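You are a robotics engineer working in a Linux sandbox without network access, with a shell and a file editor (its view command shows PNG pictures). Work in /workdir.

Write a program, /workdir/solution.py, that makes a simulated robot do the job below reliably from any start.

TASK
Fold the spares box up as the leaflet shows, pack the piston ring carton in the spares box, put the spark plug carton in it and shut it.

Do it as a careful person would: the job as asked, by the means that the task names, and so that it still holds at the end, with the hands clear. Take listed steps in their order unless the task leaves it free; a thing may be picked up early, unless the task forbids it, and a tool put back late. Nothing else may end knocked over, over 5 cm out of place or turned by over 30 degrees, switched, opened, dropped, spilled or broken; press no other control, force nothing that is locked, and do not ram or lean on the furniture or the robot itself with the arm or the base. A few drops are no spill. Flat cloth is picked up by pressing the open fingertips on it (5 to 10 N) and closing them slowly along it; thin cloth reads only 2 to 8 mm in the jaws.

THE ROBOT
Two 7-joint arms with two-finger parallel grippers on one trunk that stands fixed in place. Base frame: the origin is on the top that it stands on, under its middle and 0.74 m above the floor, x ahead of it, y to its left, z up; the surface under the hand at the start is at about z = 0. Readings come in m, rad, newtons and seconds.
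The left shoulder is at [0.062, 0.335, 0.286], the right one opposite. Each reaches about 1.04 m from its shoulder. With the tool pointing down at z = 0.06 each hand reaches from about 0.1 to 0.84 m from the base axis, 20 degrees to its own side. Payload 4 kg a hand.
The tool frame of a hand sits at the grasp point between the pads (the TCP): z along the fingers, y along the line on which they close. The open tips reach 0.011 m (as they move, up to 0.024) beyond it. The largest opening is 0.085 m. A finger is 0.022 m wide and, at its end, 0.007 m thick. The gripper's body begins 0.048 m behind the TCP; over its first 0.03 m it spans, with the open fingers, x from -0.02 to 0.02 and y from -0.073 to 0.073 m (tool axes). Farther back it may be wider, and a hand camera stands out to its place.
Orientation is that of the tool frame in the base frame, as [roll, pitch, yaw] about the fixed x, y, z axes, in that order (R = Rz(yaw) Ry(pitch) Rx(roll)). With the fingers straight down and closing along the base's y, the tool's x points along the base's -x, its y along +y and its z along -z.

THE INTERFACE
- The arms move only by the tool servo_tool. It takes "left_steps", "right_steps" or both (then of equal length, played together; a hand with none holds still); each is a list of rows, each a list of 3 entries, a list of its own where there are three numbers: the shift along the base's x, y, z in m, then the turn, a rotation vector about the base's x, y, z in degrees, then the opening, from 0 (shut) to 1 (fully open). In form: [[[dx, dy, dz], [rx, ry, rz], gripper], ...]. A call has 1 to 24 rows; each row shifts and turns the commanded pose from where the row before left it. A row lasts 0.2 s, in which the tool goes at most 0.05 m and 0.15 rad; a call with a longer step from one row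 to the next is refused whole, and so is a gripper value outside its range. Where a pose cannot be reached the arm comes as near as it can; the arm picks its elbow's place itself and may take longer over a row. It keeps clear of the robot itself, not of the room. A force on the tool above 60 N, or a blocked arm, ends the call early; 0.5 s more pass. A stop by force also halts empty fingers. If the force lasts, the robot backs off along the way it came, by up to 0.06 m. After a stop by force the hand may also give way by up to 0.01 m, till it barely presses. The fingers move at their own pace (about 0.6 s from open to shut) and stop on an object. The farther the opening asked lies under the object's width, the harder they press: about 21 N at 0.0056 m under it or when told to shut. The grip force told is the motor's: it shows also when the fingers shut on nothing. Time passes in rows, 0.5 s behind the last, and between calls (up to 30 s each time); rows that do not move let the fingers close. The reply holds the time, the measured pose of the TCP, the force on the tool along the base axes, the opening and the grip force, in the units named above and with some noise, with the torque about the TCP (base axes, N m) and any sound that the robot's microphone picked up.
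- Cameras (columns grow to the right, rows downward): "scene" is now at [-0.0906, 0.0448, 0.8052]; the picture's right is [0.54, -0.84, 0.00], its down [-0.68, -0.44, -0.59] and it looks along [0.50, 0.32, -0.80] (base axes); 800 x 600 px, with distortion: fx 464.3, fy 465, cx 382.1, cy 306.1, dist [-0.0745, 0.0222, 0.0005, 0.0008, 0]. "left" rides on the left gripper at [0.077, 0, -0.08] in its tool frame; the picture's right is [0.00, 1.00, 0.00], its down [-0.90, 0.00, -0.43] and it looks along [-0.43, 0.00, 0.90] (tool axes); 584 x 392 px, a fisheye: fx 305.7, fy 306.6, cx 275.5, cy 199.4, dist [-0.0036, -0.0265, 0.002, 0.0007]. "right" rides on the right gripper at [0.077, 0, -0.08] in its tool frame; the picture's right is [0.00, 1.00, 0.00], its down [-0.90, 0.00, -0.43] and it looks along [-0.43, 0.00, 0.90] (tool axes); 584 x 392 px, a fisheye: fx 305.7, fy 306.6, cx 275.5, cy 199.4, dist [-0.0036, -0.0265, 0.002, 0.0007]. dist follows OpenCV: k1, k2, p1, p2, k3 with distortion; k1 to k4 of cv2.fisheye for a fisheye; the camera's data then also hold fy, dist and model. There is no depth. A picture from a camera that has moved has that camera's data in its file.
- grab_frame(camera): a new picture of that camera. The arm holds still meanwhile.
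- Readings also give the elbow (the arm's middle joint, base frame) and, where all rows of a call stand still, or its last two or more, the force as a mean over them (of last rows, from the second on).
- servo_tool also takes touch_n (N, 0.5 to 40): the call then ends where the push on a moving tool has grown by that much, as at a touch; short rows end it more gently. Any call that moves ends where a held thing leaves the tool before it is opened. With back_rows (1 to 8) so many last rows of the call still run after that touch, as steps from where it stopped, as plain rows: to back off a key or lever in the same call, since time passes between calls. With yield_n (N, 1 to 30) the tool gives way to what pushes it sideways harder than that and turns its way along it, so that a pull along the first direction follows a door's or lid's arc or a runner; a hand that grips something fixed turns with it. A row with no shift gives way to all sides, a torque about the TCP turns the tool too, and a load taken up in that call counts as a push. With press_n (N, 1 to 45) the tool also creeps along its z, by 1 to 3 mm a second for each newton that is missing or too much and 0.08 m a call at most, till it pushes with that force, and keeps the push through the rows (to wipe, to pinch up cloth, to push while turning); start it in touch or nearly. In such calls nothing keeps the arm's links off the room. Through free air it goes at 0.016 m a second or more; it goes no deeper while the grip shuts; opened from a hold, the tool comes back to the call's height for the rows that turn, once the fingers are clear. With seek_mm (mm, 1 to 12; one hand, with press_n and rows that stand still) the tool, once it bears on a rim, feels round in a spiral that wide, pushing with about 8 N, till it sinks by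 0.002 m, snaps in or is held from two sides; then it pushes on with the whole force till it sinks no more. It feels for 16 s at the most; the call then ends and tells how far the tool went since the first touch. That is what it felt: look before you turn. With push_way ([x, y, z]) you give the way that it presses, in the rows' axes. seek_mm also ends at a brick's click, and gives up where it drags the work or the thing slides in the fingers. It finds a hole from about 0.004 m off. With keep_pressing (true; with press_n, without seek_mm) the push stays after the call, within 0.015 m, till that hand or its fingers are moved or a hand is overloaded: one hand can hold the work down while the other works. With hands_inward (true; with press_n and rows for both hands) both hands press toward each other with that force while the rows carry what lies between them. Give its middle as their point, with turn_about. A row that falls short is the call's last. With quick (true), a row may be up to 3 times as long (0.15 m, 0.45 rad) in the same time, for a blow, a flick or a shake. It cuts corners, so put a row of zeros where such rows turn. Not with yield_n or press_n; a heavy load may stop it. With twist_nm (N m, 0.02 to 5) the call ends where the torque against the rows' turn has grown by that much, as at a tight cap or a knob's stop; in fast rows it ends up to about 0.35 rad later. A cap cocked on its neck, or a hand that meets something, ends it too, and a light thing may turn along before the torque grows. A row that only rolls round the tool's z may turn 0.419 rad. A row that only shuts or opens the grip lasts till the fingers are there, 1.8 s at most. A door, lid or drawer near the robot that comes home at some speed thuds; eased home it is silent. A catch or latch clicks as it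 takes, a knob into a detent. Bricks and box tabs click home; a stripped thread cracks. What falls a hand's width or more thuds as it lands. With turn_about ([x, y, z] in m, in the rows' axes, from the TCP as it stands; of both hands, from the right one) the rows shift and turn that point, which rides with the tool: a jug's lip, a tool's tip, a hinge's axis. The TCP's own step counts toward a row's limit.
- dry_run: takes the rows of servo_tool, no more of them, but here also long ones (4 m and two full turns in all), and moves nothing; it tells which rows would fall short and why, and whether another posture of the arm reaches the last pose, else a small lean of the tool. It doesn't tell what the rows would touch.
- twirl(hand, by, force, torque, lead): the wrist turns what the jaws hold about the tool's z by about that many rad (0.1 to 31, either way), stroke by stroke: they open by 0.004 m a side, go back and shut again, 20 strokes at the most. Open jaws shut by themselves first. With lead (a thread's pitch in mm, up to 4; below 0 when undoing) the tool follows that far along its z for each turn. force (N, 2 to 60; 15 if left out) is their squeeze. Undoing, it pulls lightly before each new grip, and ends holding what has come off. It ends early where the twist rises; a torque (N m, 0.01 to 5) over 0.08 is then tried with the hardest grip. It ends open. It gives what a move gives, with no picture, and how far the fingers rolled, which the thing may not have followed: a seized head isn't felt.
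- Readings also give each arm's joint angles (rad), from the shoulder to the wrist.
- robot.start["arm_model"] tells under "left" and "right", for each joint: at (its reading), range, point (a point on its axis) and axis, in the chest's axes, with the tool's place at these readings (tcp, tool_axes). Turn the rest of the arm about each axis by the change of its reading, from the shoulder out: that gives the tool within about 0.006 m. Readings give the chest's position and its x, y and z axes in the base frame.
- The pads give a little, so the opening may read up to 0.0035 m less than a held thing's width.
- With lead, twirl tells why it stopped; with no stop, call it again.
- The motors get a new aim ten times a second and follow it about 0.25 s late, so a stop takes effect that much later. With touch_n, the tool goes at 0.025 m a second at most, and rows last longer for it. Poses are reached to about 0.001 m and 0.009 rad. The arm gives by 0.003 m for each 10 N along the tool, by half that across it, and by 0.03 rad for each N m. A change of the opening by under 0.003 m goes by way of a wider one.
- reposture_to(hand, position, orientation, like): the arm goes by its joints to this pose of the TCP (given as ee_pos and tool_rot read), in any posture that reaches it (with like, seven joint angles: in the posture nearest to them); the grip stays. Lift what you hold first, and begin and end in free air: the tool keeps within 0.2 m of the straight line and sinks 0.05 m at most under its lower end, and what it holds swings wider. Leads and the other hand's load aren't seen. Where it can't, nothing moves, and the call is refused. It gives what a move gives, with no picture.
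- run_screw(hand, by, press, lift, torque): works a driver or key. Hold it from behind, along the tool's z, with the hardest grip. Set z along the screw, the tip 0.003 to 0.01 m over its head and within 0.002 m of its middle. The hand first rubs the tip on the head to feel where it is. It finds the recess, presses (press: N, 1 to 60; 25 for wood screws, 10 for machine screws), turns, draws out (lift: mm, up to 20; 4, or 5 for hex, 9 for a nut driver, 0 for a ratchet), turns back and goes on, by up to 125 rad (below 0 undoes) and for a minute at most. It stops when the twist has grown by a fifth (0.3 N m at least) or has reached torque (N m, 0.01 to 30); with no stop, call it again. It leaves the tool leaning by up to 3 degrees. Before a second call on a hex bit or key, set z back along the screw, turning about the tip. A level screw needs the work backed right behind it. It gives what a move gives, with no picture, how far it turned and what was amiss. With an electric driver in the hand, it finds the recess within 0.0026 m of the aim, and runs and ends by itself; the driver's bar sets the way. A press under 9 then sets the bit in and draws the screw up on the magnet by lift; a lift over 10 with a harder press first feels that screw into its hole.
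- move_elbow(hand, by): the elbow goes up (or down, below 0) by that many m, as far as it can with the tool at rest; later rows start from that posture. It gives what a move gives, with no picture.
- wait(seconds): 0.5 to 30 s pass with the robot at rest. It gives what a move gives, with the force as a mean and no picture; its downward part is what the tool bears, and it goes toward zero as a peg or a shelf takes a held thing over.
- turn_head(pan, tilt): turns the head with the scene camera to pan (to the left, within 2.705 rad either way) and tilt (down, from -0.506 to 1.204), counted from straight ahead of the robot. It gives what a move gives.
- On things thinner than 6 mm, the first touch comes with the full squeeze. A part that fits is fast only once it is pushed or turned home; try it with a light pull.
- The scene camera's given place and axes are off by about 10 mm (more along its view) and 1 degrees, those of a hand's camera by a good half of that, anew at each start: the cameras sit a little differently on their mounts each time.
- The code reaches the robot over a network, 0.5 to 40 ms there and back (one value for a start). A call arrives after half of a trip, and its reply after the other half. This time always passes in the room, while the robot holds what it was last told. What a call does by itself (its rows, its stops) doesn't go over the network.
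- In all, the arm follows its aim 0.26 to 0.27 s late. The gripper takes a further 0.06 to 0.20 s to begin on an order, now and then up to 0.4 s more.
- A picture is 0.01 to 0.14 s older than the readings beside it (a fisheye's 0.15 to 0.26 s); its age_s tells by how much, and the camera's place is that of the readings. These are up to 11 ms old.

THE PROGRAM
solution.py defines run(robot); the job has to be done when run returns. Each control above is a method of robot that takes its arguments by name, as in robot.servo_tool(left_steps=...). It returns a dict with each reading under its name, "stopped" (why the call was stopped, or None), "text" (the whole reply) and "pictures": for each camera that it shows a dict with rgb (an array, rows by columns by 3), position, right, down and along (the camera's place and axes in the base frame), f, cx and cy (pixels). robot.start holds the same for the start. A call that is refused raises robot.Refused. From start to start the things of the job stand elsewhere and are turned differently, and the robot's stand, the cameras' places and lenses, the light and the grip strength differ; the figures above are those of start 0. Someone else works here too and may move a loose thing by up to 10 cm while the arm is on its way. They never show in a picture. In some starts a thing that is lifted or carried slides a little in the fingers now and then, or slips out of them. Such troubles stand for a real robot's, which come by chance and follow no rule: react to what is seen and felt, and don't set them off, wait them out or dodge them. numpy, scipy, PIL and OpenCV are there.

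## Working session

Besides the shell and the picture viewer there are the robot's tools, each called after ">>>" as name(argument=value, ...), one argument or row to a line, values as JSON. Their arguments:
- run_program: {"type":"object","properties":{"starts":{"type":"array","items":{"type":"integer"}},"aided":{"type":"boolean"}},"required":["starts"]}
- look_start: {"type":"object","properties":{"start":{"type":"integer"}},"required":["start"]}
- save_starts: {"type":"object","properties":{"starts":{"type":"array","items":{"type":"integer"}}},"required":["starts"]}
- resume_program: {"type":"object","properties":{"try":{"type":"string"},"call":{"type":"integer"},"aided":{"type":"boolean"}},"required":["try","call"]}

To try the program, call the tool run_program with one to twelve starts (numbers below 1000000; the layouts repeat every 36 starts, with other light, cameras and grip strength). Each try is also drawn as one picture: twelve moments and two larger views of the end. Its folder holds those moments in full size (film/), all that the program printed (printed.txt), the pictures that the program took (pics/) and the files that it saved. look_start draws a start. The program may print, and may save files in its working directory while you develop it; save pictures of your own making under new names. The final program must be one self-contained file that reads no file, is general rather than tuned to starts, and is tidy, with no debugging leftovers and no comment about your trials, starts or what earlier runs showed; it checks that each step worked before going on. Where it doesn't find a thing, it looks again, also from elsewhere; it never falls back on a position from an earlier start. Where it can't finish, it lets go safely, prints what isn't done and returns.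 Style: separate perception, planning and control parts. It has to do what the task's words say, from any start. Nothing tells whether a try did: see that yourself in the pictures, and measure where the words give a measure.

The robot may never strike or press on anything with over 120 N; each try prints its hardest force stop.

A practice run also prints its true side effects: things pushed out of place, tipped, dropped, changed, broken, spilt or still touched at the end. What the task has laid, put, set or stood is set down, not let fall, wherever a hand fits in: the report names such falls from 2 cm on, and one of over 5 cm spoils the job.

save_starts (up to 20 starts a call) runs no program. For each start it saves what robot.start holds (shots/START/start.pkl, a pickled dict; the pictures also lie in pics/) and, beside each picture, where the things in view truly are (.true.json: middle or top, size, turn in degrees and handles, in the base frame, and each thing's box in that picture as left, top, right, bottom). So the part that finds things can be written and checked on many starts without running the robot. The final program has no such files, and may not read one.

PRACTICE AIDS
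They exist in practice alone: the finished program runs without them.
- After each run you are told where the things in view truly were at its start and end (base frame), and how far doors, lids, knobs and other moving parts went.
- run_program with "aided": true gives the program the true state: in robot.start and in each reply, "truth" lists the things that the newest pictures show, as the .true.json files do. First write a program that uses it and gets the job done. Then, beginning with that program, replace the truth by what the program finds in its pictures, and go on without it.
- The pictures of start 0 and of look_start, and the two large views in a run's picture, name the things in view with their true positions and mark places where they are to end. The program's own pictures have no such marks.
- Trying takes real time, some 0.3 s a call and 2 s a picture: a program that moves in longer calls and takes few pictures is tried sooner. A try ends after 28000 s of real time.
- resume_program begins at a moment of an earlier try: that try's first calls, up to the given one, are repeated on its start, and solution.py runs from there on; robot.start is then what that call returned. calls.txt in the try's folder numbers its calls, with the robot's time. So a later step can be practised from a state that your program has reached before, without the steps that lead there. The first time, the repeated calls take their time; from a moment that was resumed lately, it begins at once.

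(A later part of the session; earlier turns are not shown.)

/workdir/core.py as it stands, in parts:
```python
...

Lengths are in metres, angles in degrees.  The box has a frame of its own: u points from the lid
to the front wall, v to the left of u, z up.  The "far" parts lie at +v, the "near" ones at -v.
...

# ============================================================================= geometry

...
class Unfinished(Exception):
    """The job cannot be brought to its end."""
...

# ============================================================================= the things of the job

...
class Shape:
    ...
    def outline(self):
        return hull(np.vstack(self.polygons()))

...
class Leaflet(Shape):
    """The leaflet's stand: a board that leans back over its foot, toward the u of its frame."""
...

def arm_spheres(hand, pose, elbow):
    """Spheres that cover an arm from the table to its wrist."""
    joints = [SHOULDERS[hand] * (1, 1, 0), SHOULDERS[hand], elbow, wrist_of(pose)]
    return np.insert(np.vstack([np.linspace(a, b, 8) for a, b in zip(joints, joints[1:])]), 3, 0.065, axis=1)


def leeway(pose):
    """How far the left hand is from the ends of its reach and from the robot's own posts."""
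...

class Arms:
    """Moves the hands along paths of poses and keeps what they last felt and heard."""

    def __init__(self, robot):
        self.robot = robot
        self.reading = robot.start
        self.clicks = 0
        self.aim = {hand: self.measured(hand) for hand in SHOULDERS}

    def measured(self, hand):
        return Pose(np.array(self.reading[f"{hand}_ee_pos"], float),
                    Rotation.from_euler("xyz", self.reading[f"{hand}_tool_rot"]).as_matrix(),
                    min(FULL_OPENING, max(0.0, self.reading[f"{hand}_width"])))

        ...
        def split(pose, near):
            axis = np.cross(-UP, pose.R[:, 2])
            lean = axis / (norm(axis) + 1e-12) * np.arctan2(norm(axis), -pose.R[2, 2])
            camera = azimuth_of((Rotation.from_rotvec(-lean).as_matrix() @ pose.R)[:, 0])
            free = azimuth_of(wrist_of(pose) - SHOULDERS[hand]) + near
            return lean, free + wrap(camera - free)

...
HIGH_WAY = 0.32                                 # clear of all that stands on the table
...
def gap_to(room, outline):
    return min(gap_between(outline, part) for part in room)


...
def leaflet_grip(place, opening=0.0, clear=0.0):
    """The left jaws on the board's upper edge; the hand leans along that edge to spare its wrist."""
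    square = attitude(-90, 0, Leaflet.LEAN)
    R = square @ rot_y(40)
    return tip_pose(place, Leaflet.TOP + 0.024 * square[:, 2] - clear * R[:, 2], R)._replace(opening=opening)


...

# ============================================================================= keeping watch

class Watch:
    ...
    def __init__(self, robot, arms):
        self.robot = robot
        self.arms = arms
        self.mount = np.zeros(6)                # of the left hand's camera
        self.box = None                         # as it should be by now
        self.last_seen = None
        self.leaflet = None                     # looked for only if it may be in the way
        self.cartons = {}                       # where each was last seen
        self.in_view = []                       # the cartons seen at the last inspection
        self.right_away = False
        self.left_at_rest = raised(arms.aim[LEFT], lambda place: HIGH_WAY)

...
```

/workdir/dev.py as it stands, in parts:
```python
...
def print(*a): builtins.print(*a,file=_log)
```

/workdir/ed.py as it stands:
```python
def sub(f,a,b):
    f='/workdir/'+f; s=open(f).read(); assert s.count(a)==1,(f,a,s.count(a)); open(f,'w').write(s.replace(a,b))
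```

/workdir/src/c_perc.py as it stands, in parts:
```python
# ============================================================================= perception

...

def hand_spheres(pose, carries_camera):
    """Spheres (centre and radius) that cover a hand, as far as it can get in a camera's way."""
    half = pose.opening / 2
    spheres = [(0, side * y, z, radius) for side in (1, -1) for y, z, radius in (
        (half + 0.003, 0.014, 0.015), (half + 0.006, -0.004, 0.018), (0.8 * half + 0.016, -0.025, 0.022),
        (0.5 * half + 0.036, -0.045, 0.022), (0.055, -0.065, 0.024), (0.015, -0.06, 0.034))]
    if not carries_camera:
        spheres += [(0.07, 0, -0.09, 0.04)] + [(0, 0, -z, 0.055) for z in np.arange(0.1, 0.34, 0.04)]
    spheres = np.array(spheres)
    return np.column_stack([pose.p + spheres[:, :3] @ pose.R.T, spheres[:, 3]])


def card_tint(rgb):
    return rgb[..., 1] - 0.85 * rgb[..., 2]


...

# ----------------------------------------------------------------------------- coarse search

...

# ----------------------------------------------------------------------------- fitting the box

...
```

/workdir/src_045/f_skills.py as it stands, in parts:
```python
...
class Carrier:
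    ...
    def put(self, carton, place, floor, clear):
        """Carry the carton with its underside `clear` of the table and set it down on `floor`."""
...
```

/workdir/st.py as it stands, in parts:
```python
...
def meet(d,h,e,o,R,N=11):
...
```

```bash
cd /workdir; cat src/e_plan.py
```

```text
# ============================================================================= planning

# The box is folded where both arms reach every edge of it with an upright hand; for the lid it is
# drawn further along, away from the left shoulder.
TRAY_PLACE = Frame(rot_z(-45) @ (0.105, 0.525, 0), -45)
LID_PLACE = TRAY_PLACE.moved(0.095)
PARKING, BEYOND = TRAY_PLACE.world([(0.29, 0, 0), (0.06, 0.5, 0)])
# A blank that lies between the robot's posts is first nudged out to where it has room to turn.
TURNING_PLACE = Frame((0.52, 0.15), 30)
OPEN_TABLE = 0.24                               # the x from which a hand is clear of those posts
EASY_REACH = 0.70                               # from shoulder to wrist
EASY_RISE = 80                                  # of the upper arm; a steeper one swings round
HIGH_WAY = 0.32                                 # clear of all that stands on the table
FRONT_LINE = -0.018                             # v at which the right hand works on the front wall
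FINGER_ROOM = 0.008                             # between a carton and each open pad

TRIES = 4                                       # at any one step

RIGHT_READY = tip_pose(TRAY_PLACE, (0.345, -0.13, 0.15), attitude(45, -90, 15))
RIGHT_AWAY = tip_pose(TRAY_PLACE, (0.515, -0.42, 0.32), attitude(45))

# A lookout gives u and v of the point looked at, the hand's distance and the side of its camera.
BLANK_LOOKOUTS = ((-0.05, 0, 0.24, 150), (-0.05, 0, 0.24, 90), (0.06, 0, 0.2, 0))
TABLE_LOOKOUTS = ((0.165, 0, 0.24, 0), (0.315, 0, 0.24, 0), (0.42, 0, 0.24, 45), (0.2, 0.1, 0.24, 90),
                  (0, 0.05, 0.24, 90), (-0.15, 0.05, 0.24, 90))

NEAR_LOOKOUTS = ((-0.1, -0.35, 0.24, 90), (0.1, -0.5, 0.24, 90))
BEYOND_LOOKOUTS = ((0.22, 0.4, 0.3, 0), (0.05, 0.42, 0.3, 0), (-0.05, 0.42, 0.3, 170))

Fold = namedtuple("Fold", "panel crease outward length overfold seconds sink")

# Card keeps a little over half of a fold, and more when the fold is held: hence the overfolds.
FAR_SIDE = Fold("far side", (0, SIDE), 90, WALL, 147, 8, 0.004)
NEAR_SIDE = Fold("near side", (0, -SIDE), -90, WALL, 147, 8, 0.004)
FAR_WING = Fold("far wing", (-0.2, LID_SIDE), 90, WING, 155, 8, 0)
NEAR_WING = Fold("near wing", (-0.2, -LID_SIDE), -90, WING, 157, 8, 0)
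# The flap is creased less, so that it springs against the front wall and keeps the lid shut.
LID_FLAP = Fold("flap", (-0.2557, 0), 180, FLAP, 108, 1, 0)
HALF_ROLLED = {"front wall": 50, "wall top": 54, "inner wall": 52}      # sprung back, with the tabs out
LID_AJAR = {"back wall": 88, "lid": 78, "flap": 85}
# Straight stretches of the flat blank's rim, on its far half: u, v and the outward direction.
PUSH_SPOTS = (*((u, 0.1365, 90) for u in (0.09, 0.045, 0, -0.045, -0.09)), (-0.2, 0.1255, 90),
              (-0.24, 0.104, 158), (LID_END, 0.045, 180), (LID_END, 0.015, 180))


def clearance_over(shapes, least=0.05, most=HIGH_WAY, margin=0.018):
    """How high the fingertips have to pass over any of these shapes, as a function of the place."""
    rim = np.vstack([shape.rim_points() for shape in shapes])

    def clearance(place):
        beyond = np.maximum(np.linalg.norm(rim[:, :2] - place[:2], axis=1) - 0.07, 0)
        return np.clip((rim[:, 2] + margin - beyond).max(), least, most)

    return clearance


def viewpoint(frame, u, v, distance, side):
    """The left hand's pose at a lookout, leaning no more than the arm's ease asks."""
    target, camera = frame.world((u, v, 0)), frame.yaw + side
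    if target[0] < OPEN_TABLE and abs(target[1]) < 0.42:        # stay before the posts and look back
        target[0], camera = OPEN_TABLE, (side - 90) / 2
    toward = azimuth_of(SHOULDERS[LEFT] - target)
    attitudes = [attitude(camera, toward, lean) for lean in sorted(range(-36, 41, 2), key=abs)]
    poses = [Pose(target - R[:, 2] * distance, R, 0.0) for R in attitudes]
    return min(poses, key=lambda pose: max(0, wrist_distance(LEFT, pose) + 0.02 - EASY_REACH)
               + max(0, upper_arm_rise(LEFT, pose) - EASY_RISE) / 100)


def box_lookouts(boxes, panels):
    """From where to look at these panels: the best place first, then others."""
    u = -0.14 if {"lid", "far wing", "near wing", "flap"} & set(panels) else 0
    distance = max(0.21, *(box.height() + 0.06 for box in boxes))
    return ((u, -0.02, distance, 90), (u - 0.04, 0, distance + 0.03, 45),
            (u + 0.04, 0.03, distance + 0.03, 120), (u, 0, distance + 0.03, 0))


def holding_attitude(frame, spot, left_elbow):
    """For the right hand: lean away from the far edge, within reach and clear of the left arm."""
    upper_arm = np.linspace(SHOULDERS[LEFT], left_elbow, 20)

    def strain(R):
        pose = tip_pose(frame, (*spot, 0.02), R)
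        room = np.linalg.norm(upper_arm - wrist_of(pose), axis=1).min()
        return max(0, wrist_distance(RIGHT, pose) - EASY_REACH) + max(0, 0.18 - room)

    return min((attitude(90, toward, lean) for lean in range(21, 42, 2) for toward in (-80, -95, -65, -50, -40, -30)
                if lean * np.sin(np.radians(-toward)) > 20), key=strain)


def front_point(wall, bend, along=INNER_WALL):
    """A point of the inner wall, with the front wall raised by `wall` and the inner wall bent on."""
    way = heading(0)
    return (vec(FRONT, FRONT_LINE, CARD / 2) + WALL * slope(way, wall)
            + WALL_TOP * slope(way, wall + bend / 2) + along * slope(way, wall + bend))


def lid_point(wall, lid, along, outside=CARD / 2):
    """A point of the lid's middle line, with the back wall and the lid folded by these angles."""
    way = heading(180)
    return (vec(BACK, 0, CARD / 2) + WALL * slope(way, wall) + along * slope(way, wall + lid)
            + outside * slope(way, wall + lid - 90))


def lies_awkwardly(box):
    return not box.frame.near(TRAY_PLACE, 0.42, 75)


def working_room(box):
    """The outlines on the table that the blank and the fingers round it will sweep over."""
    fingers = [(0.222, FRONT_LINE + v, 0) for v in (-0.015, 0.015)] + [*product((-0.13, 0.13), (-0.16, 0.16), [0])]
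    stops = [box.frame, TURNING_PLACE, TRAY_PLACE] if lies_awkwardly(box) else [box.frame, TRAY_PLACE]
    passed = [box.changed(place).outline() for start, end in zip(stops, stops[1:])
              for place in route(start, end, LID_END, 5)]
    passed.append(np.vstack([Box(TRAY_PLACE).outline(), TRAY_PLACE.world(fingers)[:, :2]]))
    return [hull(np.vstack(pair)) for pair in zip(passed, passed[1:])]


def gap_to(room, outline):
    return min(gap_between(outline, part) for part in room)


def finger_path(points, way, camera):
    """Poses that take the left fingertip along `points`, leaning roughly the `way` it pushes.

    Two more at either end bring it in from over the open table.  None if the hand has no room.
    """
    above = [points[0] + UP * 0.07, points[-1] + UP * 0.07]
    outside = [vec(max(x, OPEN_TABLE), y, z) for x, y, z in above]
    for lean, aside, turn in product((12, 25, 40), (0, 30, -30, 60, -60), (0, 180, 90, -90)):
        R = attitude(camera + turn, way + aside, lean)
        path = [touch_pose(Frame((0, 0), 0), point, R, -UP)
                for point in (outside[0], above[0], *points, above[1], outside[1])]
        if R[2, 0] > -0.35 and all(leeway(pose) > 0.008 and abs(twist_of(LEFT, pose)) < 145 for pose in path):
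            return path
    return None


def pushed(frame, spot, way, count):
    """The places that the flat blank passes, as a finger pushes it along `way` at `spot`."""
    middle, spread = -0.06, 0.14                # of the friction under it
    arm = spot * (1, 1, 0) - (middle, 0, 0)
    curvature = np.cross(arm, way)[2] / spread ** 2
    step = 0.012 / norm(way + curvature * np.cross(UP, arm))
    places = [frame]
    for _ in range(count):
        places.append(places[-1].moved(middle).moved(*step * way[:2], np.degrees(step * curvature)).moved(-middle))
    return places


def best_nudge(frame, way_out, passed_over):
    """The push at an edge that brings the flat blank furthest along `way_out`: its path and its outcome.

    So many of the best spots are `passed_over`.
    """
    def corners(place):
        return footprint(place.moved(-0.06), 0.46, 0.2)

    def shortfall(nudge):
        off = np.linalg.norm(wanted - corners(nudge[-1][-1]), axis=2).mean(axis=1)
        return (1.3 * off - progress).min()

    wanted = np.array([corners(place) for place in way_out])
    progress = np.linalg.norm(wanted - wanted[0], axis=2).mean(axis=1)
    nudges = [(vec(u, side * v, -0.001), heading(side * outward)) for u, v, outward in PUSH_SPOTS for side in (1, -1)]
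    nudges = [(spot, outward, pushed(frame, spot, rot_z(slant) @ -outward, count))
              for (spot, outward), slant, count in product(nudges, (0, 18, -18), (3, 6, 9))]
    usable = set()
    for spot, outward, places in sorted(nudges, key=shortfall):
        way = frame.yaw + azimuth_of(-outward)
        path = finger_path([frame.world(spot + 0.025 * outward)] + [place.world(spot) for place in places], way, way)
        if path:
            usable.add(tuple(spot))
        if len(usable) > passed_over:
            return path, places[-1]
    raise Unfinished("the blank lies where no hand can get at it")


def leaflet_grip(place, opening=0.0, clear=0.0):
    """The left jaws on the board's upper edge; the hand leans along that edge to spare its wrist."""
    square = attitude(-90, 0, Leaflet.LEAN)
    R = square @ rot_y(40)
    return tip_pose(place, Leaflet.TOP + 0.024 * square[:, 2] - clear * R[:, 2], R)._replace(opening=opening)


def leaflet_stand(box, clutter):
    """A bare place beyond the working room, where the leaflet can stand for the while."""
    def drawback(place):
        return np.mean(np.minimum(clutter(footprint(place, Leaflet.DEPTH + 0.05, Leaflet.WIDTH + 0.05)), 0.4) ** 4)

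    room = working_room(box)
    places = [TRAY_PLACE.moved(*spot) for spot in product(
        np.arange(0.03, 0.14, 0.01), np.arange(0.46, 0.56, 0.01), (160, 165, 170))]
    return min((place for place in places if gap_to(room, Leaflet(place).outline()) > 0.1
                and leeway(leaflet_grip(place)) > 0.03), key=drawback)


def way_to_clear(box, leaflet):
    """How far along its v the box has to go, to leave room for the leaflet."""
    return next(distance for distance in np.arange(0, 1, 0.01)
                if gap_between(box.changed(box.frame.moved(0, distance)).outline(), leaflet.outline()) > 0.025)


def grip_outline(carton, place):
    """The room that the open fingers take on both sides of a carton."""
    return footprint(place, 0.03, carton.size[1] + 2 * (FINGER_ROOM + 0.014))


def carton_grip(carton, place, floor, opening):
    """The left hand upright over a carton that lies on `floor`, closing across its width."""
    outward = azimuth_of(place.origin - SHOULDERS[LEFT])
    R = attitude(outward + wrap(place.yaw - outward, 180))
    tips = floor + carton.size[2] - 0.013
    return Pose(place.origin + UP * (tips + tip_reach(carton.size[1])), R, opening)


def grip_leeway(carton, place):
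    return min(leeway(carton_grip(carton, place, height, FULL_OPENING)) for height in (0, 0.07))


def floor_under(place, box):
    return CARD if np.abs(box.frame.local(place.origin)).max() < SIDE else 0.0


def roomy_place(carton, box, cartons):
    """The nearest place to which a carton can slide, so that the hand gets at it and fits round it."""
    start = cartons[carton]
    hindrances = [(polygon, 0.006) for polygon in box.walls()]
    hindrances += [(carton_outline(other, place), -0.006) for other, place in cartons.items() if other != carton]

    def room(place):
        return min([0.25 * grip_leeway(carton, place)]
                   + [gap_between(grip_outline(carton, place), outline) - wanted for outline, wanted in hindrances])

    def reachable(place):
        return all(gap_between(carton_outline(carton, place), outline)
                   > min(0, gap_between(carton_outline(carton, start), outline)) for outline, _ in hindrances)

    if room(start) > 0:
        return start
    distances = np.linspace(0.1, 1, 10) * (0.05 + 1.4 * max(0, -grip_leeway(carton, start)))
    places = [place for way in range(0, 360, 30) for place in takewhile(
        reachable, (start.moved(*distance * heading(way)[:2]) for distance in distances))]
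    return max(places, key=lambda place: min(room(place), 0.006) - 0.1 * norm(place.origin - start.origin),
               default=start)


def cartons_in_the_way(box, cartons):
    room = working_room(box)
    return [carton for carton, place in cartons.items() if gap_to(room, carton_outline(carton, place)) < 0.006]


def parking_place(carton, box, cartons, clutter):
    """A bare spot beside the working room, where the left hand can leave a carton and fetch it again."""
    room = working_room(box)
    others = [(carton_outline(other, place), grip_outline(other, place))
              for other, place in cartons.items() if other != carton]

    def free(place):
        body, grip = carton_outline(carton, place), grip_outline(carton, place)
        return (gap_to(room, body) > 0.015 and TRAY_PLACE.local(body)[:, 1].max() < 0.1
                and wrist_distance(LEFT, carton_grip(carton, place, 0, 0)) < EASY_REACH + 0.015
                and all(min(gap_between(body, other_body), gap_between(grip, other_body),
                            gap_between(body, other_grip)) > 0.012 for other_body, other_grip in others))

    def drawback(place):
        busy = max(np.percentile(clutter(outline), 99.5)
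                   for outline in (carton_outline(carton, place, 0.005), grip_outline(carton, place)))
        return max(busy, 0.08) + 0.3 * norm(place.origin - PARKING)

    places = [TRAY_PLACE.moved(*spot) for spot in product(
        np.arange(0.2, 0.44, 0.01), np.arange(-0.12, 0.09, 0.01), (0, 45, 90, 135))]
    places = list(filter(free, places))
    if not places:
        raise Unfinished(f"there is no room to set the {carton.name} aside")
    return min(places, key=drawback)


def is_tucked_in(box):
    """Whether the lid is so far down that its flap has to be behind the front wall."""
    return box.angles["back wall"] + box.angles["lid"] > 157


def is_shut(box):
    return box.angles["back wall"] > 78 and box.angles["back wall"] + box.angles["lid"] > 175


def lies_inside(carton, place, box):
    """In the box, and clear of where the wings and the flap come down."""
    u, v, _ = box.frame.local(carton_outline(carton, place)).T
    return u.min() > BACK and u.max() < 0.054 and np.abs(v).max() < 0.077
```

```bash
cd /workdir; sed -n 1,459p src/f_skills.py
```

```text
# ============================================================================= the hands' work

class Folder:
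    """The folding moves.  Each one works on the box as it was last seen."""

    def __init__(self, arms, watch):
        self.arms = arms
        self.watch = watch

    @property
    def frame(self):
        return self.watch.box.frame

    def fly(self, hand, point, R, opening=0.0):
        self.watch.fly(hand, tip_pose(self.frame, point, R, opening))

    def hold_down(self, hand, spot, R, newtons):
        self.fly(hand, (*spot, 0.075), R)
        self.arms.lower(hand, tip_pose(self.frame, (*spot, 0.015 - tip_corners(R)[:, 2].min()), R))
        self.arms.press(hand, newtons)

    def meet_edge(self, hand, edge, outward, R, newtons):
        """Slide a fingertip over the table till it bears on a cut edge.

        Returns the pose for a given place of its leading corner, where that corner is now, and
        how far the arm gives under the load.
        """
        arms, frame = self.arms, self.frame
        corners = tip_corners(R)
        corner = corners[corners @ outward < (corners @ outward).min() + 0.001].mean(axis=0)

        def pose(point):
            return tip_pose(frame, point - corner, R)

        def felt():
            return frame.local(arms.tip(hand)) + corner

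        edge, way = vec(edge[0], edge[1], 0), frame.R @ outward
        arms.move(hand, [pose(edge + outward * 0.006 + UP * 0.006)], step=0.02)
        arms.move(hand, [pose(edge + outward * 0.006 - UP * 0.0007)], step=0.004, rest=2)
        overhanging = felt()[2] < -0.0002
        if overhanging:                         # beyond the table's edge: slide in just over it
            arms.shift(hand, UP * (0.0003 - felt()[2]), rest=2)
            arms.shift(hand, -way * 0.007, step=0.003, rest=1)
            arms.shift(hand, -way * 0.004 - UP * 0.001, step=0.003, rest=2)
        else:
            arms.shift(hand, -way * 0.011 - UP * max(0, felt()[2]), step=0.003, rest=2)
        for _ in range(3):
            load = arms.force(hand) @ way
            if load > 0.85 * newtons:
                break
            sink = 0 if overhanging else np.clip(felt()[2] - 0.0002, 0, 0.001)
            arms.shift(hand, -way * min(0.005, (newtons - load) / 1600) - UP * sink, step=0.003, rest=2)
        if arms.force(hand) @ way < 0.6 * newtons:
            raise Setback("the finger did not meet the card's edge")
        return pose, felt(), (arms.measured(hand).p - arms.aim[hand].p) @ way

    def start_crease(self, hand, fold, R):
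        """Lift a flat panel by its edge, far enough that a fingertip gets under it afterwards."""
        outward, length = heading(fold.outward), fold.length
        pose, edge, give = self.meet_edge(hand, vec(*fold.crease, 0) + outward * length, outward, R, 11)
        crease = (edge - outward * length) * (1, 1, 0)
        self.arms.move(hand, [pose(crease + outward * ((length - give) * np.cos(a) - 0.002 * np.sin(a))
                                   + UP * (length - give / 2) * np.sin(a))
                              for a in np.radians((3, 6, 9, 12, 15, 20, 25, 30, 35, 40))], rest=1)
        self.arms.move(hand, [pose(crease + outward * (length * out + 0.008) + UP * up)
                              for out, up in ((0.77, 0.62 * length), (1, 0.4 * length), (1, 0.003))], step=0.02)

    def fold_panel(self, hand, fold, camera, lean_back=0):
        """Raise a panel, press it over, hold it there and let it spring back."""
        arms, outward, length = self.arms, heading(fold.outward), fold.length
        crease = vec(*fold.crease, CARD / 2)
        if self.watch.box.angles[fold.panel] < 20:
            self.start_crease(hand, fold, attitude(camera))

        def behind(angle):
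            if angle <= 65:
                point = (crease + length * slope(outward, angle) - outward * 0.004
                         - UP * np.interp(angle, (10, 60), (0.007, 0.009)))
                return touch_pose(self.frame, point, attitude(camera), -outward)
            R = attitude(camera, fold.outward, np.interp(angle, (60, 130), (0, lean_back)))
            inward = slope(outward, angle + 90)
            point = crease + (length - 0.009) * slope(outward, angle) - inward * CARD / 2
            return touch_pose(self.frame, point, R, inward)

        start = touch_pose(self.frame, crease + outward * (length + 0.006) + UP * 0.002, attitude(camera), -outward)
        angles = [10, 15, 22, 30, 40, 50, 60, 75, *np.linspace(90, fold.overfold, 7)]
        arms.move(hand, [start] + [behind(angle) for angle in angles], rest=1)
        if fold.sink:
            arms.shift(hand, -UP * fold.sink, step=0.002)
        arms.wait(fold.seconds)
        arms.move(hand, [behind(angle) for angle in np.linspace(fold.overfold, 0.45 * fold.overfold, 6)])

    def fold_far(self, fold):
        u = fold.crease[0]
        self.fly(LEFT, (u, fold.crease[1] + fold.length + 0.018, 0.06), attitude(90))
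        self.hold_down(RIGHT, (u, -0.03), holding_attitude(self.frame, (u, -0.03), self.arms.reading["left_elbow"]), 25)
        self.watch.confirm()
        self.fold_panel(LEFT, fold, 90)

    def fold_near(self, fold):
        u = fold.crease[0]
        self.hold_down(LEFT, (u, -fold.crease[1] - 0.047), attitude(90, 90, 12), 30)
        self.fly(RIGHT, (u, fold.crease[1] - fold.length - 0.018, 0.06), attitude(90))
        self.watch.confirm()
        self.fold_panel(RIGHT, fold, 90, lean_back=25)

    def fold_flap(self):
        self.fly(LEFT, (-0.315, 0, 0.06), attitude(180))
        self.hold_down(RIGHT, (-0.16, 0), attitude(0, -30, 18), 28)
        self.watch.confirm()
        self.fold_panel(LEFT, LID_FLAP, 180)

    def nudge(self, path, outcome):
        """Set a fingertip on the table beside the flat blank, and push it along."""
        arms = self.arms
        self.watch.fly(LEFT, path[0])
        arms.move(LEFT, [path[1]], step=0.03)
        arms.move(LEFT, [path[2]._replace(p=path[2].p - UP * 0.008)], step=0.005, touch=3)
        if arms.measured(LEFT).p[2] > path[2].p[2] + 0.008:
            raise Setback("something is in the finger's way")
        self.watch.expect(frame=outcome)
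        arms.move(LEFT, path[2:-2], step=0.013, rest=1)
        arms.move(LEFT, path[-2:], step=0.03)

    def shove(self, distance):
        """Push the shut box along v, with both open fingers on its near side."""
        R, start, frame = attitude(90), -SIDE - 0.03, self.frame
        self.fly(LEFT, (0, start, 0.075), R, FULL_OPENING)
        self.arms.lower(LEFT, tip_pose(frame, (0, start, 0.015), R, FULL_OPENING))
        self.watch.expect(frame=frame.moved(0, distance))
        self.arms.shift(LEFT, frame.R @ (0, distance + 0.017, 0), step=0.01, rest=1)
        self.arms.shift(LEFT, frame.R @ (0, -0.015, 0.065), step=0.02)

    def draw(self, place):
        """Take the upright far side between the left fingers and slide the box to `place`."""
        R = attitude(0)
        self.fly(LEFT, (0, SIDE, 0.075), R, 0.034)
        self.watch.confirm()
        self.arms.lower(LEFT, tip_pose(self.frame, (0, SIDE, 0.022), R, 0.034))
        path = [tip_pose(passed, (0, SIDE, 0.022), R) for passed in route(self.frame, place, LID_END)]
        self.arms.move(LEFT, path[:1], rest=4)
        if self.arms.measured(LEFT).opening < 0.001:
            raise Setback("the fingers shut beside the wall")
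        self.watch.expect(frame=place)
        self.arms.move(LEFT, path[1:], step=0.01, rest=2)
        self.arms.move(LEFT, [tip_pose(place, (0, SIDE, z), R, 0.034) for z in (0.022, 0.022, 0.022, 0.075)])

    def fold_ear(self, hand, side, end, camera, pitch=0):
        """Sweep an ear inward, then pinch it against its side so that it stays square."""
        def jaws(u, inner, outer, height=0.014, lean=2):
            point = vec(0, side * SIDE, CARD / 2) + rot_x(-2 * side) @ (end * u, -side * (inner + outer) / 2, height)
            return tip_pose(self.frame, point, rot_x(-side * lean) @ attitude(camera, 0, pitch), abs(inner - outer))

        arms = self.arms
        self.watch.fly(hand, jaws(0.118, -0.05, -0.05, 0.07, 18))
        arms.move(hand, [jaws(0.118, -0.042, -0.042, 0.011, 18)], step=0.02)
        arms.move(hand, [jaws(0.118, 0.007, 0.007, 0.008, 18), jaws(0.116, 0.022, 0.022, 0.008, 18),
                         jaws(0.105, 0.028, 0.028, 0.010, 12)], step=0.01, rest=1)
        arms.move(hand, [jaws(0.105, 0.027, -0.012)], rest=3)
        arms.move(hand, [jaws(0.085, 0.030, -0.010), jaws(0.06, 0.032, -0.006), jaws(0.036, 0.028, -0.002)],
                  step=0.01, rest=1)
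        arms.move(hand, [jaws(0.036, 0.028 - 0.015 * k, -0.002 + 0.001 * k) for k in (0.25, 0.5, 0.75, 1)], rest=3)
        arms.move(hand, [jaws(0.036, 0.026, -0.002, height) for height in (0.014, 0.014, 0.07)], step=0.015, rest=1)

    def open_ears(self, side):
        return [end for end, name in ((-1, "back"), (1, "front")) if self.watch.box.angles[f"{side} {name} ear"] < 80]

    def fold_near_ears(self):
        self.hold_down(LEFT, (0, 0.043), attitude(90, 90, 18), 20)
        self.watch.confirm()
        for end in self.open_ears("near"):
            self.fold_ear(RIGHT, -1, end, 0, pitch=8 if end < 0 else 0)

    def fold_far_ears(self):
        self.fly(LEFT, (0, 0.15, 0.09), attitude(180, 90, 18))
        self.hold_down(RIGHT, (0, -0.01), attitude(0, -85, 10), 12)
        self.watch.confirm()
        for end in self.open_ears("far"):
            self.fold_ear(LEFT, 1, end, 180)
        self.fly(LEFT, (0, 0.17, 0.09), attitude(150))

    def curl_front(self):
        """Lift the front strip by its end, twice, so that both its creases begin to give."""
        R, outward, edge = attitude(0), heading(0), front_point(0, 0)
        for newtons, walls, lag, sink in ((10, (1.5, 3, 4.5, 6, 8, 10, 12, 14, 16), 0.004, 0.0005),
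                                          (8, (2, 4, 6, 8, 10, 12, 14, 17, 20, 23, 26, 29, 32, 35), 0.003, 0.005)):
            pose, met, give = self.meet_edge(RIGHT, edge, outward, R, newtons)
            self.arms.move(RIGHT, [pose(met + front_point(wall, min(2 * wall, 30 + wall)) - edge
                                        - vec(np.interp(wall, (7, 25), (give, lag)), 0, min(sink, wall / 1000)))
                                   for wall in walls], rest=1)
            half = 0.6 * walls[-1]
            self.arms.move(RIGHT, [pose(front_point(half, 2 * half) + (0.012, 0, 0.0005 - sink)),
                                   pose(vec(0.193, FRONT_LINE, 0.001 * walls[-1] - 0.005))], step=0.01)

    def front_jaws(self, point, opening, pitch=0):
        """The right hand astride the front wall, with the pad of its inner finger at `point`."""
        R = rot_y(pitch) @ attitude(90, -90, 8)
        return tip_pose(self.frame, np.asarray(point) + R[:, 1] * opening / 2, R, opening)

    def fold_front(self):
        wall, top, inner = (self.watch.box.angles[panel] for panel in ("front wall", "wall top", "inner wall"))
        self.hold_down(LEFT, (-0.04, FRONT_LINE), attitude(170, 155, 16), 22)
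        self.watch.confirm()
        if top + inner > 75:
            self.gather_front()
        else:
            self.fly(RIGHT, (0.2, FRONT_LINE, 0.05), attitude(0))
            if wall + top < 25:
                self.curl_front()
            self.raise_front()
        self.watch.expect(angles=HALF_ROLLED)
        self.roll_front()
        self.click_tabs()

    def raise_front(self):
        """Push the curled strip up and over, then open the jaws astride the front wall."""
        def behind(wall, bend, opening, pitch):
            point = front_point(wall, bend, 0.036) + CARD / 2 * slope(heading(0), wall + bend - 90)
            if wall + bend < 90:
                point[0] = front_point(wall, bend)[0]
            return self.front_jaws(point + rot_y(pitch) @ (FINGER_END, 0, 0) - (0.002, 0, 0), opening, pitch)

        # The jaws stay shut while they push sideways, as a single fingertip would curl under.
        arms = self.arms
        arms.move(RIGHT, [self.front_jaws((u, FRONT_LINE, z), 0) for u, z in ((0.202, 0.02), (0.175, 0.026))],
                  step=0.02)
        arms.move(RIGHT, [behind(*stage) for stage in (
            (20, 40, 0, 0), (30, 55, 0, 0), (40, 62, 0, 0), (55, 70, 0, 5), (70, 72, 0, 8),
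            (80, 78, 0, 5), (88, 84, 0, 3))], step=0.008, rest=2)
        if norm(arms.force(RIGHT)) < 1.8:
            raise Setback("the finger did not get behind the front wall")
        arms.move(RIGHT, [behind(88, 84, opening, 3) for opening in np.linspace(0.004, 0.048, 12)]
                  + [behind(88, 88, 0.048, 10)], rest=2)

    def gather_front(self):
        """Stand a half-rolled wall up again with the outer finger, the inner one on the inner wall."""
        def astride(wall, clear=0.0, opening=0.04):
            pitch = np.interp(wall, (50, 88), (35, 10))
            corner = front_point(wall, 0, -WALL_TOP) + CARD / 2 * slope(heading(0), wall - 90)
            return self.front_jaws(corner + rot_y(pitch) @ (-opening, 0, clear - 0.008), opening, pitch)

        self.watch.fly(RIGHT, astride(40, 0.04))
        self.arms.move(RIGHT, [astride(wall) for wall in range(40, 89, 8)], step=0.008, rest=1)

    def roll_front(self):
        """Roll the inner wall down over the ears and pinch it against the front wall."""
        def jaws(u, z, opening, pitch=0):
            return self.front_jaws((u, FRONT_LINE, z), opening, pitch)

        arms = self.arms
        arms.move(RIGHT, [jaws(0.036, 0.045, 0.04, 8), jaws(0.036, 0.035, 0.038, 5), jaws(0.036, 0.025, 0.038, 3),
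                          jaws(0.037, 0.015, 0.038), jaws(0.038, 0.008, 0.037)], step=0.008, rest=1)
        arms.move(RIGHT, [jaws(0.046, 0.008, 0.028)], step=0.008, rest=4)
        for z in (0.008, 0.006, 0.005):         # the tabs scrape over the floor, and may stick on it
            arms.move(RIGHT, [jaws(0.056, z, 0.018)], step=0.008, rest=4)
            arms.move(RIGHT, [jaws(0.068, z, 0)], step=0.008, rest=4)
            if arms.measured(RIGHT).opening < 0.012:
                break
        else:
            raise Setback("the inner wall would not go home")
        arms.move(RIGHT, [jaws(0.068, 0.003, 0)], rest=4)
        arms.move(RIGHT, [jaws(0.053, 0.006, 0.03)], rest=3)
        arms.shift(RIGHT, UP * 0.068)

    def click_tabs(self):
        """Press on the top of the front wall till both its tabs are heard to go into their slots."""
        for v in (FRONT_LINE, -0.047, 0.047):
            self.arms.move(RIGHT, [self.front_jaws((0.066, v, RIM + z), 0) for z in (0.02, 0.008)], rest=3)
            self.arms.move(RIGHT, [self.front_jaws((0.066, v, RIM - 0.006), 0)], step=0.003, rest=2)
            self.arms.shift(RIGHT, UP * 0.03)
            if self.arms.clicks >= 2:
                return
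        raise Setback("the tabs did not click home")

    def swing_back_wall(self):
        """Break the back wall's crease by swinging the lid up by its far wing."""
        crease, level = vec(BACK, 0, CARD / 2), rot_y(-20) @ attitude(180)

        def on_wing(angle, opening=0.0, clear=0.0):
            point = vec(-0.196, LID_SIDE, 0.017) - level[:, 2] * clear
            return tip_pose(self.frame, crease + rot_y(angle) @ (point - crease), rot_y(angle) @ level, opening)

        arms = self.arms
        self.watch.fly(LEFT, on_wing(0, 0.034, 0.05))
        self.hold_down(RIGHT, (0.03, -0.015), attitude(0, -10, 25), 20)
        self.watch.confirm()
        arms.move(LEFT, [on_wing(0, 0.034)], step=0.02)
        arms.move(LEFT, [on_wing(0)], rest=4)
        if arms.measured(LEFT).opening < 0.001:
            raise Setback("the fingers shut beside the wing")
        arms.move(LEFT, [on_wing(angle) for angle in (2, 5, *range(10, 56, 5), 55, 55, 48, 41, 34, 27)])
        arms.set_opening(LEFT, 0.026)
        arms.move(LEFT, [on_wing(27, 0.026, 0.05)])

    def raise_lid(self):
        """Stand the back wall up from behind and crease the lid forward on it."""
        R = attitude(180, 172, 35)

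        def behind(wall, lid):
            """Wedge the finger under the lid's end, then bring it down toward the back wall."""
            if wall + lid < 55:
                point = lid_point(wall, lid, LID) + 0.02 * slope(heading(0), -55)
            else:
                point = lid_point(wall, lid, np.interp(wall + lid, (55, 75), (LID - 0.02, 0.075)))
            return touch_pose(self.frame, (point[0], 0, max(point[2], 0.021)), R, heading(0))

        arms, start = self.arms, touch_pose(self.frame, (-0.28, 0, 0.021), R, heading(0))
        if self.watch.box.angles["back wall"] < 10:
            self.swing_back_wall()
            self.watch.expect(angles={"back wall": 17})
            self.watch.fly(LEFT, start)
        else:
            self.watch.fly(LEFT, start)
            self.hold_down(RIGHT, (0.03, -0.015), attitude(0, -10, 25), 20)
        arms.move(LEFT, [behind(wall, 0) for wall in range(10, 91, 5)]
                  + [behind(90, lid) for lid in (5, 10, 15, 20, 24)], step=0.02)
        arms.wait(8)
        arms.move(LEFT, [behind(wall, 10) for wall in (90, 80, 70, 60, 50, 42, 35)], step=0.03)
        arms.shift(LEFT, self.frame.R @ (-0.04, 0, 0))

    def on_lid(self, wall, lid, along=0.12, opening=0.0):
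        """The left hand behind the box, its foremost finger on the lid."""
        R = attitude(90, 172, 33)
        finger = tip_corners(R, (opening / 2, opening / 2 + FINGER_END))
        corner = leading(finger, slope(heading(180), wall + lid + 90))
        return tip_pose(self.frame, lid_point(wall, lid, along) - corner, R, opening)

    def lower_lid(self, drop):
        """From ajar, with one left finger on the lid and the other behind the back wall."""
        ajar = self.on_lid(90, 65, 0.076, FULL_OPENING)
        self.arms.move(LEFT, [ajar._replace(p=ajar.p - UP * drop)], step=0.004, rest=2)
        if norm(self.arms.force(LEFT)) > 15:
            raise Setback("the lid is blocked")

    def tuck_lid_in(self):
        """The left jaws bring the lid over and back the box; the right finger tucks the flap in."""
        arms, frame, on_lid = self.arms, self.frame, self.on_lid
        on_rim, tucking, back = attitude(0, -10, 25), attitude(0, -55, 9), heading(180)

        def on_flap(angle):
            u, _, z = lid_point(90, 65, LID, 0) + FLAP * slope(back, 155 + angle)
            return touch_pose(frame, (u + 0.0005, 0, max(RIM + 0.0025, z - 0.011)), tucking, back)

        self.watch.fly(LEFT, on_lid(25, 10))
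        self.watch.fly(RIGHT, touch_pose(frame, (0.061, -0.012, 0.07), on_rim, back))
        arms.move(RIGHT, [touch_pose(frame, (0.061, -0.012, RIM - 0.0025), on_rim, back)], step=0.005, rest=2)
        if arms.force(RIGHT)[2] < 3:
            raise Setback("the finger did not find the front wall")
        arms.move(LEFT, [on_lid(*angles) for angles in ((40, 10), (55, 15), (70, 15), (85, 15))], step=0.02)
        arms.move(LEFT, [on_lid(90, *stage) for stage in (
            (20, 0.118, 0), (30, 0.11, 0.02), (40, 0.095, 0.05), (47, 0.08, FULL_OPENING))], step=0.01, rest=2)
        arms.move(RIGHT, [touch_pose(frame, (0.075, -0.012, 0.06), on_rim, back),
                          touch_pose(frame, (0.11, 0, 0.07), tucking, back)])
        arms.move(LEFT, [on_lid(90, lid, 0.076, FULL_OPENING) for lid in (53, 59, 65)], step=0.01, rest=1)
        arms.move(RIGHT, [on_flap(angle) for angle in (50, 60, 70, 80, 90, 97, 103)], step=0.005, rest=2)
        self.lower_lid(0.008)
        self.lower_lid(0.016)
        self.watch.expect(angles=LID_AJAR)
        arms.move(RIGHT, [touch_pose(frame, point, tucking, back) for point in ((0.09, 0, 0.062), (0.13, 0, 0.1))],
                  step=0.015)

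    def shut_lid(self):
        if is_tucked_in(self.watch.box):
            self.watch.fly(LEFT, self.on_lid(90, 65, 0.076, FULL_OPENING))
        else:
            self.tuck_lid_in()
        self.lower_lid(0.032)
        self.arms.wait(8)
        self.arms.shift(LEFT, self.frame.R @ (-0.003, 0, 0.01), step=0.003)
        self.arms.shift(LEFT, self.frame.R @ (-0.03, 0, 0.06), step=0.02)


class Carrier:
    """Picks things up and sets them down with the left hand."""

    def __init__(self, arms, watch):
        self.arms = arms
        self.watch = watch

    def holds(self, carton):
        return abs(self.arms.measured(LEFT).opening - carton.size[1]) < 0.007

    def slide(self, carton, place, goal):
        """Put the shut fingers on a carton and draw it out of a tight corner."""
        arms, way = self.arms, goal.origin - place.origin
        path = finger_path([vec(*spot.origin[:2], 0.012) for spot in (place, goal)], azimuth_of(way),
                           azimuth_of(carton_grip(carton, place, 0, 0).R[:, 0]))
        if not path:
            raise Unfinished(f"the {carton.name} lies where no hand can get at it")
        self.watch.fly(LEFT, path[0])
        arms.move(LEFT, [path[1]], step=0.03)
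        if arms.move(LEFT, [path[2]], step=0.005, touch=3):
            arms.shift(LEFT, -UP * 0.002, rest=1)
            arms.shift(LEFT, way * (1, 1, 0) + unit(way) * 0.003, step=0.004, rest=1)
            self.watch.cartons[carton] = goal
        arms.shift(LEFT, -path[0].R[:, 2] * 0.06, step=0.02)

    def pick(self, carton):
        watch, arms, opening = self.watch, self.arms, carton.size[1] + 2 * FINGER_ROOM
        place = watch.hover_over(carton)
        goal = roomy_place(carton, watch.box, watch.cartons)
        if goal is not place:
            self.slide(carton, place, goal)
            place = watch.hover_over(carton)
        if grip_leeway(carton, place) < 0:
            raise Setback(f"the {carton.name} is still out of reach")
        watch.fly(LEFT, carton_grip(carton, place, 0.06, opening))
        if arms.move(LEFT, [carton_grip(carton, place, floor_under(place, watch.box), opening)],
                     step=0.005, rest=1, touch=6):
            arms.shift(LEFT, UP * 0.002)
        arms.set_opening(LEFT, carton.size[1] - 0.012)
        if not self.holds(carton):
            raise Setback(f"the fingers missed the {carton.name}")
        return place

    def bring(self, carton, place, hang):
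        """Carry the carton to above `place`, no higher than the box and the other carton ask."""
        margin = 0.023 + hang
        clearance = clearance_over([self.watch.box], least=0.017 + margin, most=RIM + margin, margin=margin)
        above = carton_grip(carton, place, 0.032, self.arms.aim[LEFT].opening)
        self.arms.fly(LEFT, raised(above, clearance), clearance)
        if not self.holds(carton):
            raise Setback(f"the {carton.name} slipped out of the fingers")

    def set_down(self, carton, place, hang):
        arms = self.arms
        resting = carton_grip(carton, place, floor_under(place, self.watch.box), arms.aim[LEFT].opening)
        arms.move(LEFT, [resting._replace(p=resting.p - UP * 0.006)], step=0.005, touch=4)
        if not self.holds(carton) or arms.measured(LEFT).p[2] > resting.p[2] + 0.014 + hang:
            raise Setback(f"the {carton.name} did not come to rest as it should")
        arms.set_opening(LEFT, carton.size[1] + 0.008)
        arms.shift(LEFT, UP * 0.065, step=0.02)
        self.watch.cartons[carton] = place

    def carry(self, carton, place, check):
        """Move the carton to `place`; if that goes wrong while it is held, put it back."""
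        source = self.pick(carton)
        hang = source.origin[2]                 # one that was leaning hangs lower in the fingers
        try:
            self.bring(carton, place, hang)
            check()
            self.set_down(carton, place, hang)
        except Setback:
            if self.holds(carton):
                self.bring(carton, source, hang)
                self.set_down(carton, source, hang)
            raise
        if hang > 0.01:
            raise Setback(f"the {carton.name} was stood on its edge and has yet to be laid flat")

    def park(self, carton):
        watch = self.watch
        clutter = clutter_in(watch.look_over_table(), PARKING)
        self.carry(carton, parking_place(carton, watch.box, watch.cartons, clutter), lambda: None)

    def pack(self, carton):
        self.carry(carton, self.watch.box.frame.moved(*carton.berth), self.watch.confirm)
```

```bash
cd /workdir; sed -n '/^5[2-9] /,/^7[0-2] /p' runs/068_start184/log.txt | head -40 | cut -c1-260; echo; grep -n -B14 -A14 "did not come to rest" runs/068_start15/log.txt | cut -c1-200
```

```text
52 108s fly/fly l(269,-588,218) 
53 0s park/look_over_table v053_left.pkl
54 114s fly/fly l(255,-48,86) w85 
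55 0s pick/hover_over v055_left.pkl
  CARTON piston 0.23 off 1 -0d 
56 115s fly/fly l(255,-50,70) w66 
57 119s carry/pick l(256,-51,7.7) w66 
58 120s pick/set_opening l(256,-51,4.3) w49 
59 123s bring/fly l(241,-339,40) w38 stopped in row 11 (left hand): the held thing left the tool; the commanded pose is now the measured one
60 124s bring/fly r(-178,-454,319) 
61 127s bring/fly l(224,-639,41) w38 
  SETBACK the piston ring carton slipped out of the fingers
62 128s withdraw/shift r(-178,-454,319) 
63 130s withdraw/shift l(226,-639,152) w38 left hand out of reach, approached as far as the arm can: row 8 (row 8: joint 4 at its end (1 is at the shoulder); short by 0.008 m and 0.0 rad)
  SETBACK the left hand was stopped or fell short
64 135s fly/fly l(2.2,-176,187) 
65 136s inspect/straighten 1.23 0.61 -0.00 1.32 -0.00 1.21 -1.23 like 1.24 0.62 0.00 1.30 0.00 1.22 -1.24 off 0.3 
66 0s make_ready/inspect v066_left.pkl
  SEE 1 search err(-1.0,-1.4,-0.3d) ag0.81
67 141s fly/fly l(368,-492,215) 
68 0s park/look_over_table v068_left.pkl
69 143s fly/fly l(270,-588,216) 
70 0s park/look_over_table v070_left.pkl

36-  SEE 1 search err(-0.1,-0.4,-0.1d) ag0.98
37-31 62s fly/fly l(317,43,215) 
38-32 64s look_over_table/straighten 0.29 0.56 0.01 1.31 -0.01 1.27 0.50 like 0.30 0.56 0.00 1.31 0.00 1.27 0.49 off 0.5 
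39-33 0s park/look_over_table v033_left.pkl
40-34 66s fly/fly l(455,43,216) 
41-35 0s park/look_over_table v035_left.pkl
42-36 69s fly/fly l(409,44,92) w85 
43-37 0s pick/hover_over v037_left.pkl
44-  CARTON spark  0.29 off 2 0d 
45-38 71s fly/fly l(408,42,70) w41 
46-39 74s carry/pick l(408,42,10) w41 
47-40 76s pick/set_opening l(408,42,9.2) w24 
48-41 79s bring/fly l(490,82,41) w24 
49-42 80s carry/set_down l(489,82,22) w11 stopped in row 6 (left hand): the force on the tool changed by as much as was asked; the commanded pose now lies on the row's line, as far along as the tool g
50:  SETBACK the spark plug carton did not come to rest as it should
51-43 84s withdraw/shift l(490,82,191) w11 
52-44 84s withdraw/shift r(690,-356,320) 
53-45 90s fly/fly l(102,20,184) w3 
54-46 92s fly/fly l(18,8.1,182) 
55-47 94s inspect/straighten -0.12 0.21 0.07 2.00 -0.01 1.11 -0.53 like -0.16 0.20 0.00 2.01 0.00 0.93 -0.57 off 0.6 
56-48 0s make_ready/inspect v048_left.pkl
57-  SEE 1 search err(-0.0,-0.9,-0.0d) ag0.98
58-49 99s fly/fly l(317,44,216) 
59-50 101s look_over_table/straighten 0.29 0.56 0.01 1.31 -0.01 1.28 0.50 like 0.30 0.56 0.00 1.31 0.00 1.27 0.49 off 0.1 
60-51 0s park/look_over_table v051_left.pkl
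61-52 103s fly/fly l(453,45,216) 
62-53 0s park/look_over_table v053_left.pkl
63-54 106s fly/fly l(407,43,91) w85 
64-55 0s pick/hover_over v055_left.pkl
```

```bash
cd /workdir; cp -r src src_068; python3 - <<'E'
import re,os
from ed import sub
R=lambda f:open('src/'+f).read()
def W(f,t): open('src/'+f,'w').write(t)
def bar(title,ch='='): return '# '+ch*(97-len(title))+' '+title+'\n'
ctl=R('d_control.py'); body,arms=ctl.split('class Arms:')
perc=R('c_perc.py'); i=perc.index('def hand_spheres'); j=perc.index('def card_tint'); spheres=perc[i:j]; W('c_perc.py',perc[:i]+perc[j:])
body=body.replace('def arm_spheres',spheres+'def arm_spheres')
body=re.sub(r'^# =+ control\n',bar('models: the robot'),body)
W('b_robot.py',body)
os.remove('src/d_control.py')
W('f_arms.py',bar('control: the arms')+'\nclass Arms:'+arms)
for f,titles in {'a_head.py':{'geometry':'geometry'},'b_model.py':{'the things of the job':'models: the things of the job'},
   'c_perc.py':{'perception':'perception','coarse search':'perception: finding things','fitting the box':'perception: measuring the box'},
   'e_plan.py':{'planning':'planning'},'f_watch.py':{'keeping watch':'control: taking the cameras round'},
   'f_skills.py':{"the hands' work":"control: the hands' work"},'g_job.py':{'the job':'the job'}}.items():
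    t=R(f)
    for old,new in titles.items():
        t,n=re.subn(r'# ([=-])[=-]+ '+re.escape(old)+'\n',lambda m:bar(new),t); assert n==1,(f,old)
    W(f,t)
sub('src/a_head.py','''Lengths are in metres, angles in degrees.  The box has''','''Perception fits a model of the blank, with all its folds, to the pictures.  Planning says where the
hands go and where things may be put.  Control moves the arms and feels what they meet.  The job
goes through the leaflet's steps, and looks at the outcome of each before it goes on.

Lengths are in metres, angles in degrees.  The box has''')
t=R('f_watch.py').replace('lambda place: HIGH_WAY','high_way'); W('f_watch.py',t)
sub('src/e_plan.py','''def clearance_over(''','''def high_way(_place):
    """The clearance for a hand that crosses things which have not been measured."""
    return HIGH_WAY


def clearance_over(''')
sub('src/e_plan.py','''                  (0, 0.05, 0.24, 90), (-0.15, 0.05, 0.24, 90))

NEAR''','''                  (0, 0.05, 0.24, 90), (-0.15, 0.05, 0.24, 90))
NEAR''')
sub('src/e_plan.py','''    return min((place for place in places if gap_to(room, Leaflet(place).outline()) > 0.1
                and leeway(leaflet_grip(place)) > 0.03), key=drawback)
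''','''    places = [place for place in places
              if gap_to(room, Leaflet(place).outline()) > 0.1 and leeway(leaflet_grip(place)) > 0.03]
    if not places:
        raise Unfinished("there is no room to set the leaflet aside")
    return min(places, key=drawback)
''')
E
cat > build.sh <<'E'
#!/bin/bash
cd /workdir; cat src/a_head.py src/b_model.py src/b_robot.py src/c_perc.py src/e_plan.py src/f_arms.py src/f_watch.py src/f_skills.py src/g_job.py > core.py; python3 -c "import core"
E
./build.sh; grep -n "^# ==" core.py; sed -n 1,22p core.py; awk 'length>120' core.py; python3 -m pyflakes core.py 2>&1 | head; python3 -m pycodestyle --max-line-length=120 core.py 2>&1 | head; grep -n -B3 "^# ==" core.py | grep -v "^--" | awk -F'[-:]' '{print}' | cut -c1-50 | head -60
```

```text
20:# ========================================================================================= geometry
128:# ==================================================================== models: the things of the job
253:# ================================================================================ models: the robot
369:# ======================================================================================= perception
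468:# ======================================================================= perception: finding things
597:# ==================================================================== perception: measuring the box
754:# ========================================================================================= planning
1052:# ================================================================================ control: the arms
1195:# ================================================================ control: taking the cameras round
1347:# ========================================================================= control: the hands' work
1829:# ========================================================================================== the job
"""Fold the spares box up from its flat blank, pack the two cartons in it and shut it.

Perception fits a model of the blank, with all its folds, to the pictures.  Planning says where the
hands go and where things may be put.  Control moves the arms and feels what they meet.  The job
goes through the leaflet's steps, and looks at the outcome of each before it goes on.

Lengths are in metres, angles in degrees.  The box has a frame of its own: u points from the lid
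to the front wall, v to the left of u, z up.  The "far" parts lie at +v, the "near" ones at -v.
"""
import re
from collections import namedtuple
from contextlib import suppress
from functools import partial
from itertools import product, takewhile

import cv2
import numpy as np
from scipy.spatial.transform import Rotation

# ========================================================================================= geometry

UP = np.array([0.0, 0.0, 1.0])
python3.13: No module named pyflakes
python3.13: No module named pycodestyle
17-import numpy as np
18-from scipy.spatial.transform import Rotation
19-
20:# =============================================
125-    return float(np.maximum(on_a.min(0) - on_b
126-
127-
128:# ============================================
250-    return footprint(place, carton.size[0] + 2
251-
252-
253:# ============================================
366-                start.opening + (end.opening -
367-
368-
369:# ============================================
465-        return rgb, self.shows(points)
466-
467-
468:# ============================================
594-    return clutter
595-
596-
597:# ============================================
751-        best = best_of([best], search_folds(vi
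752-    return best if certainty(best) > PLAUSIBLE
753-
754:# ============================================
1049-    u, v, _ = box.frame.local(carton_outline(
1050-    return u.min() > BACK and u.max() < 0.054
1051-
1052:# ===========================================
1192-            raise Setback("the box could not 
1193-
1194-
1195:# ===========================================
1344-        raise Setback(f"the {carton.name} is 
1345-
1346-
1347:# ===========================================
1826-        self.watch.leaflet = Leaflet(place)
1827-
1828-
1829:# ===========================================
```

```bash
cd /workdir; python3 - <<'E'
import glob
fs=['a_head','b_model','b_robot','c_perc','e_plan','f_arms','f_watch','f_skills','g_job']
for f in fs:
    p=f'src/{f}.py'; t=open(p).read().strip('\n')+'\n'
    open(p,'w').write(t+('\n\n' if f!='g_job' else ''))
E
sed -i 's/^# =\+ perception$/# ================================================================================ perception: views/' src/c_perc.py; ./build.sh; cat > lint.py <<'E'
import ast,re,collections,builtins
src=open('core.py').read(); tree=ast.parse(src)
uses=collections.Counter(n.id for n in ast.walk(tree) if isinstance(n,ast.Name) and isinstance(n.ctx,ast.Load))
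attrs=collections.Counter(n.attr for n in ast.walk(tree) if isinstance(n,ast.Attribute) and isinstance(n.ctx,ast.Load))
stores={n.id for n in ast.walk(tree) if isinstance(n,ast.Name) and isinstance(n.ctx,ast.Store)}
defs={n.name for n in ast.walk(tree) if isinstance(n,(ast.FunctionDef,ast.ClassDef))}
args={a.arg for n in ast.walk(tree) if isinstance(n,ast.arguments) for a in n.args+n.kwonlyargs+[x for x in (n.vararg,n.kwarg) if x]}
imps={(a.asname or a.name) for n in ast.walk(tree) if isinstance(n,(ast.Import,ast.ImportFrom)) for a in n.names}
print('unused',[n for n in stores|defs|imps if not uses[n] and not attrs[n] and not n.startswith('_')])
print('undefined',[n for n in uses if n not in stores|defs|imps|args and not hasattr(builtins,n)])
for f in ast.walk(tree):
    if isinstance(f,ast.FunctionDef):
        l={n.id for n in ast.walk(f) if isinstance(n,ast.Name) and isinstance(n.ctx,ast.Load)}
        s={n.id for n in ast.walk(f) if isinstance(n,ast.Name) and isinstance(n.ctx,ast.Store)}|{a.arg for a in f.args.args}
        u=[x for x in s-l if not x.startswith('_') and x!='self']
        if u: print(f.name,u)
print(len(src.splitlines()),'lines; long:',sum(len(l)>120 for l in src.splitlines()))
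E
python3 lint.py
```

```text
unused ['run']
undefined ['trouble']
1995 lines; long: 0
```

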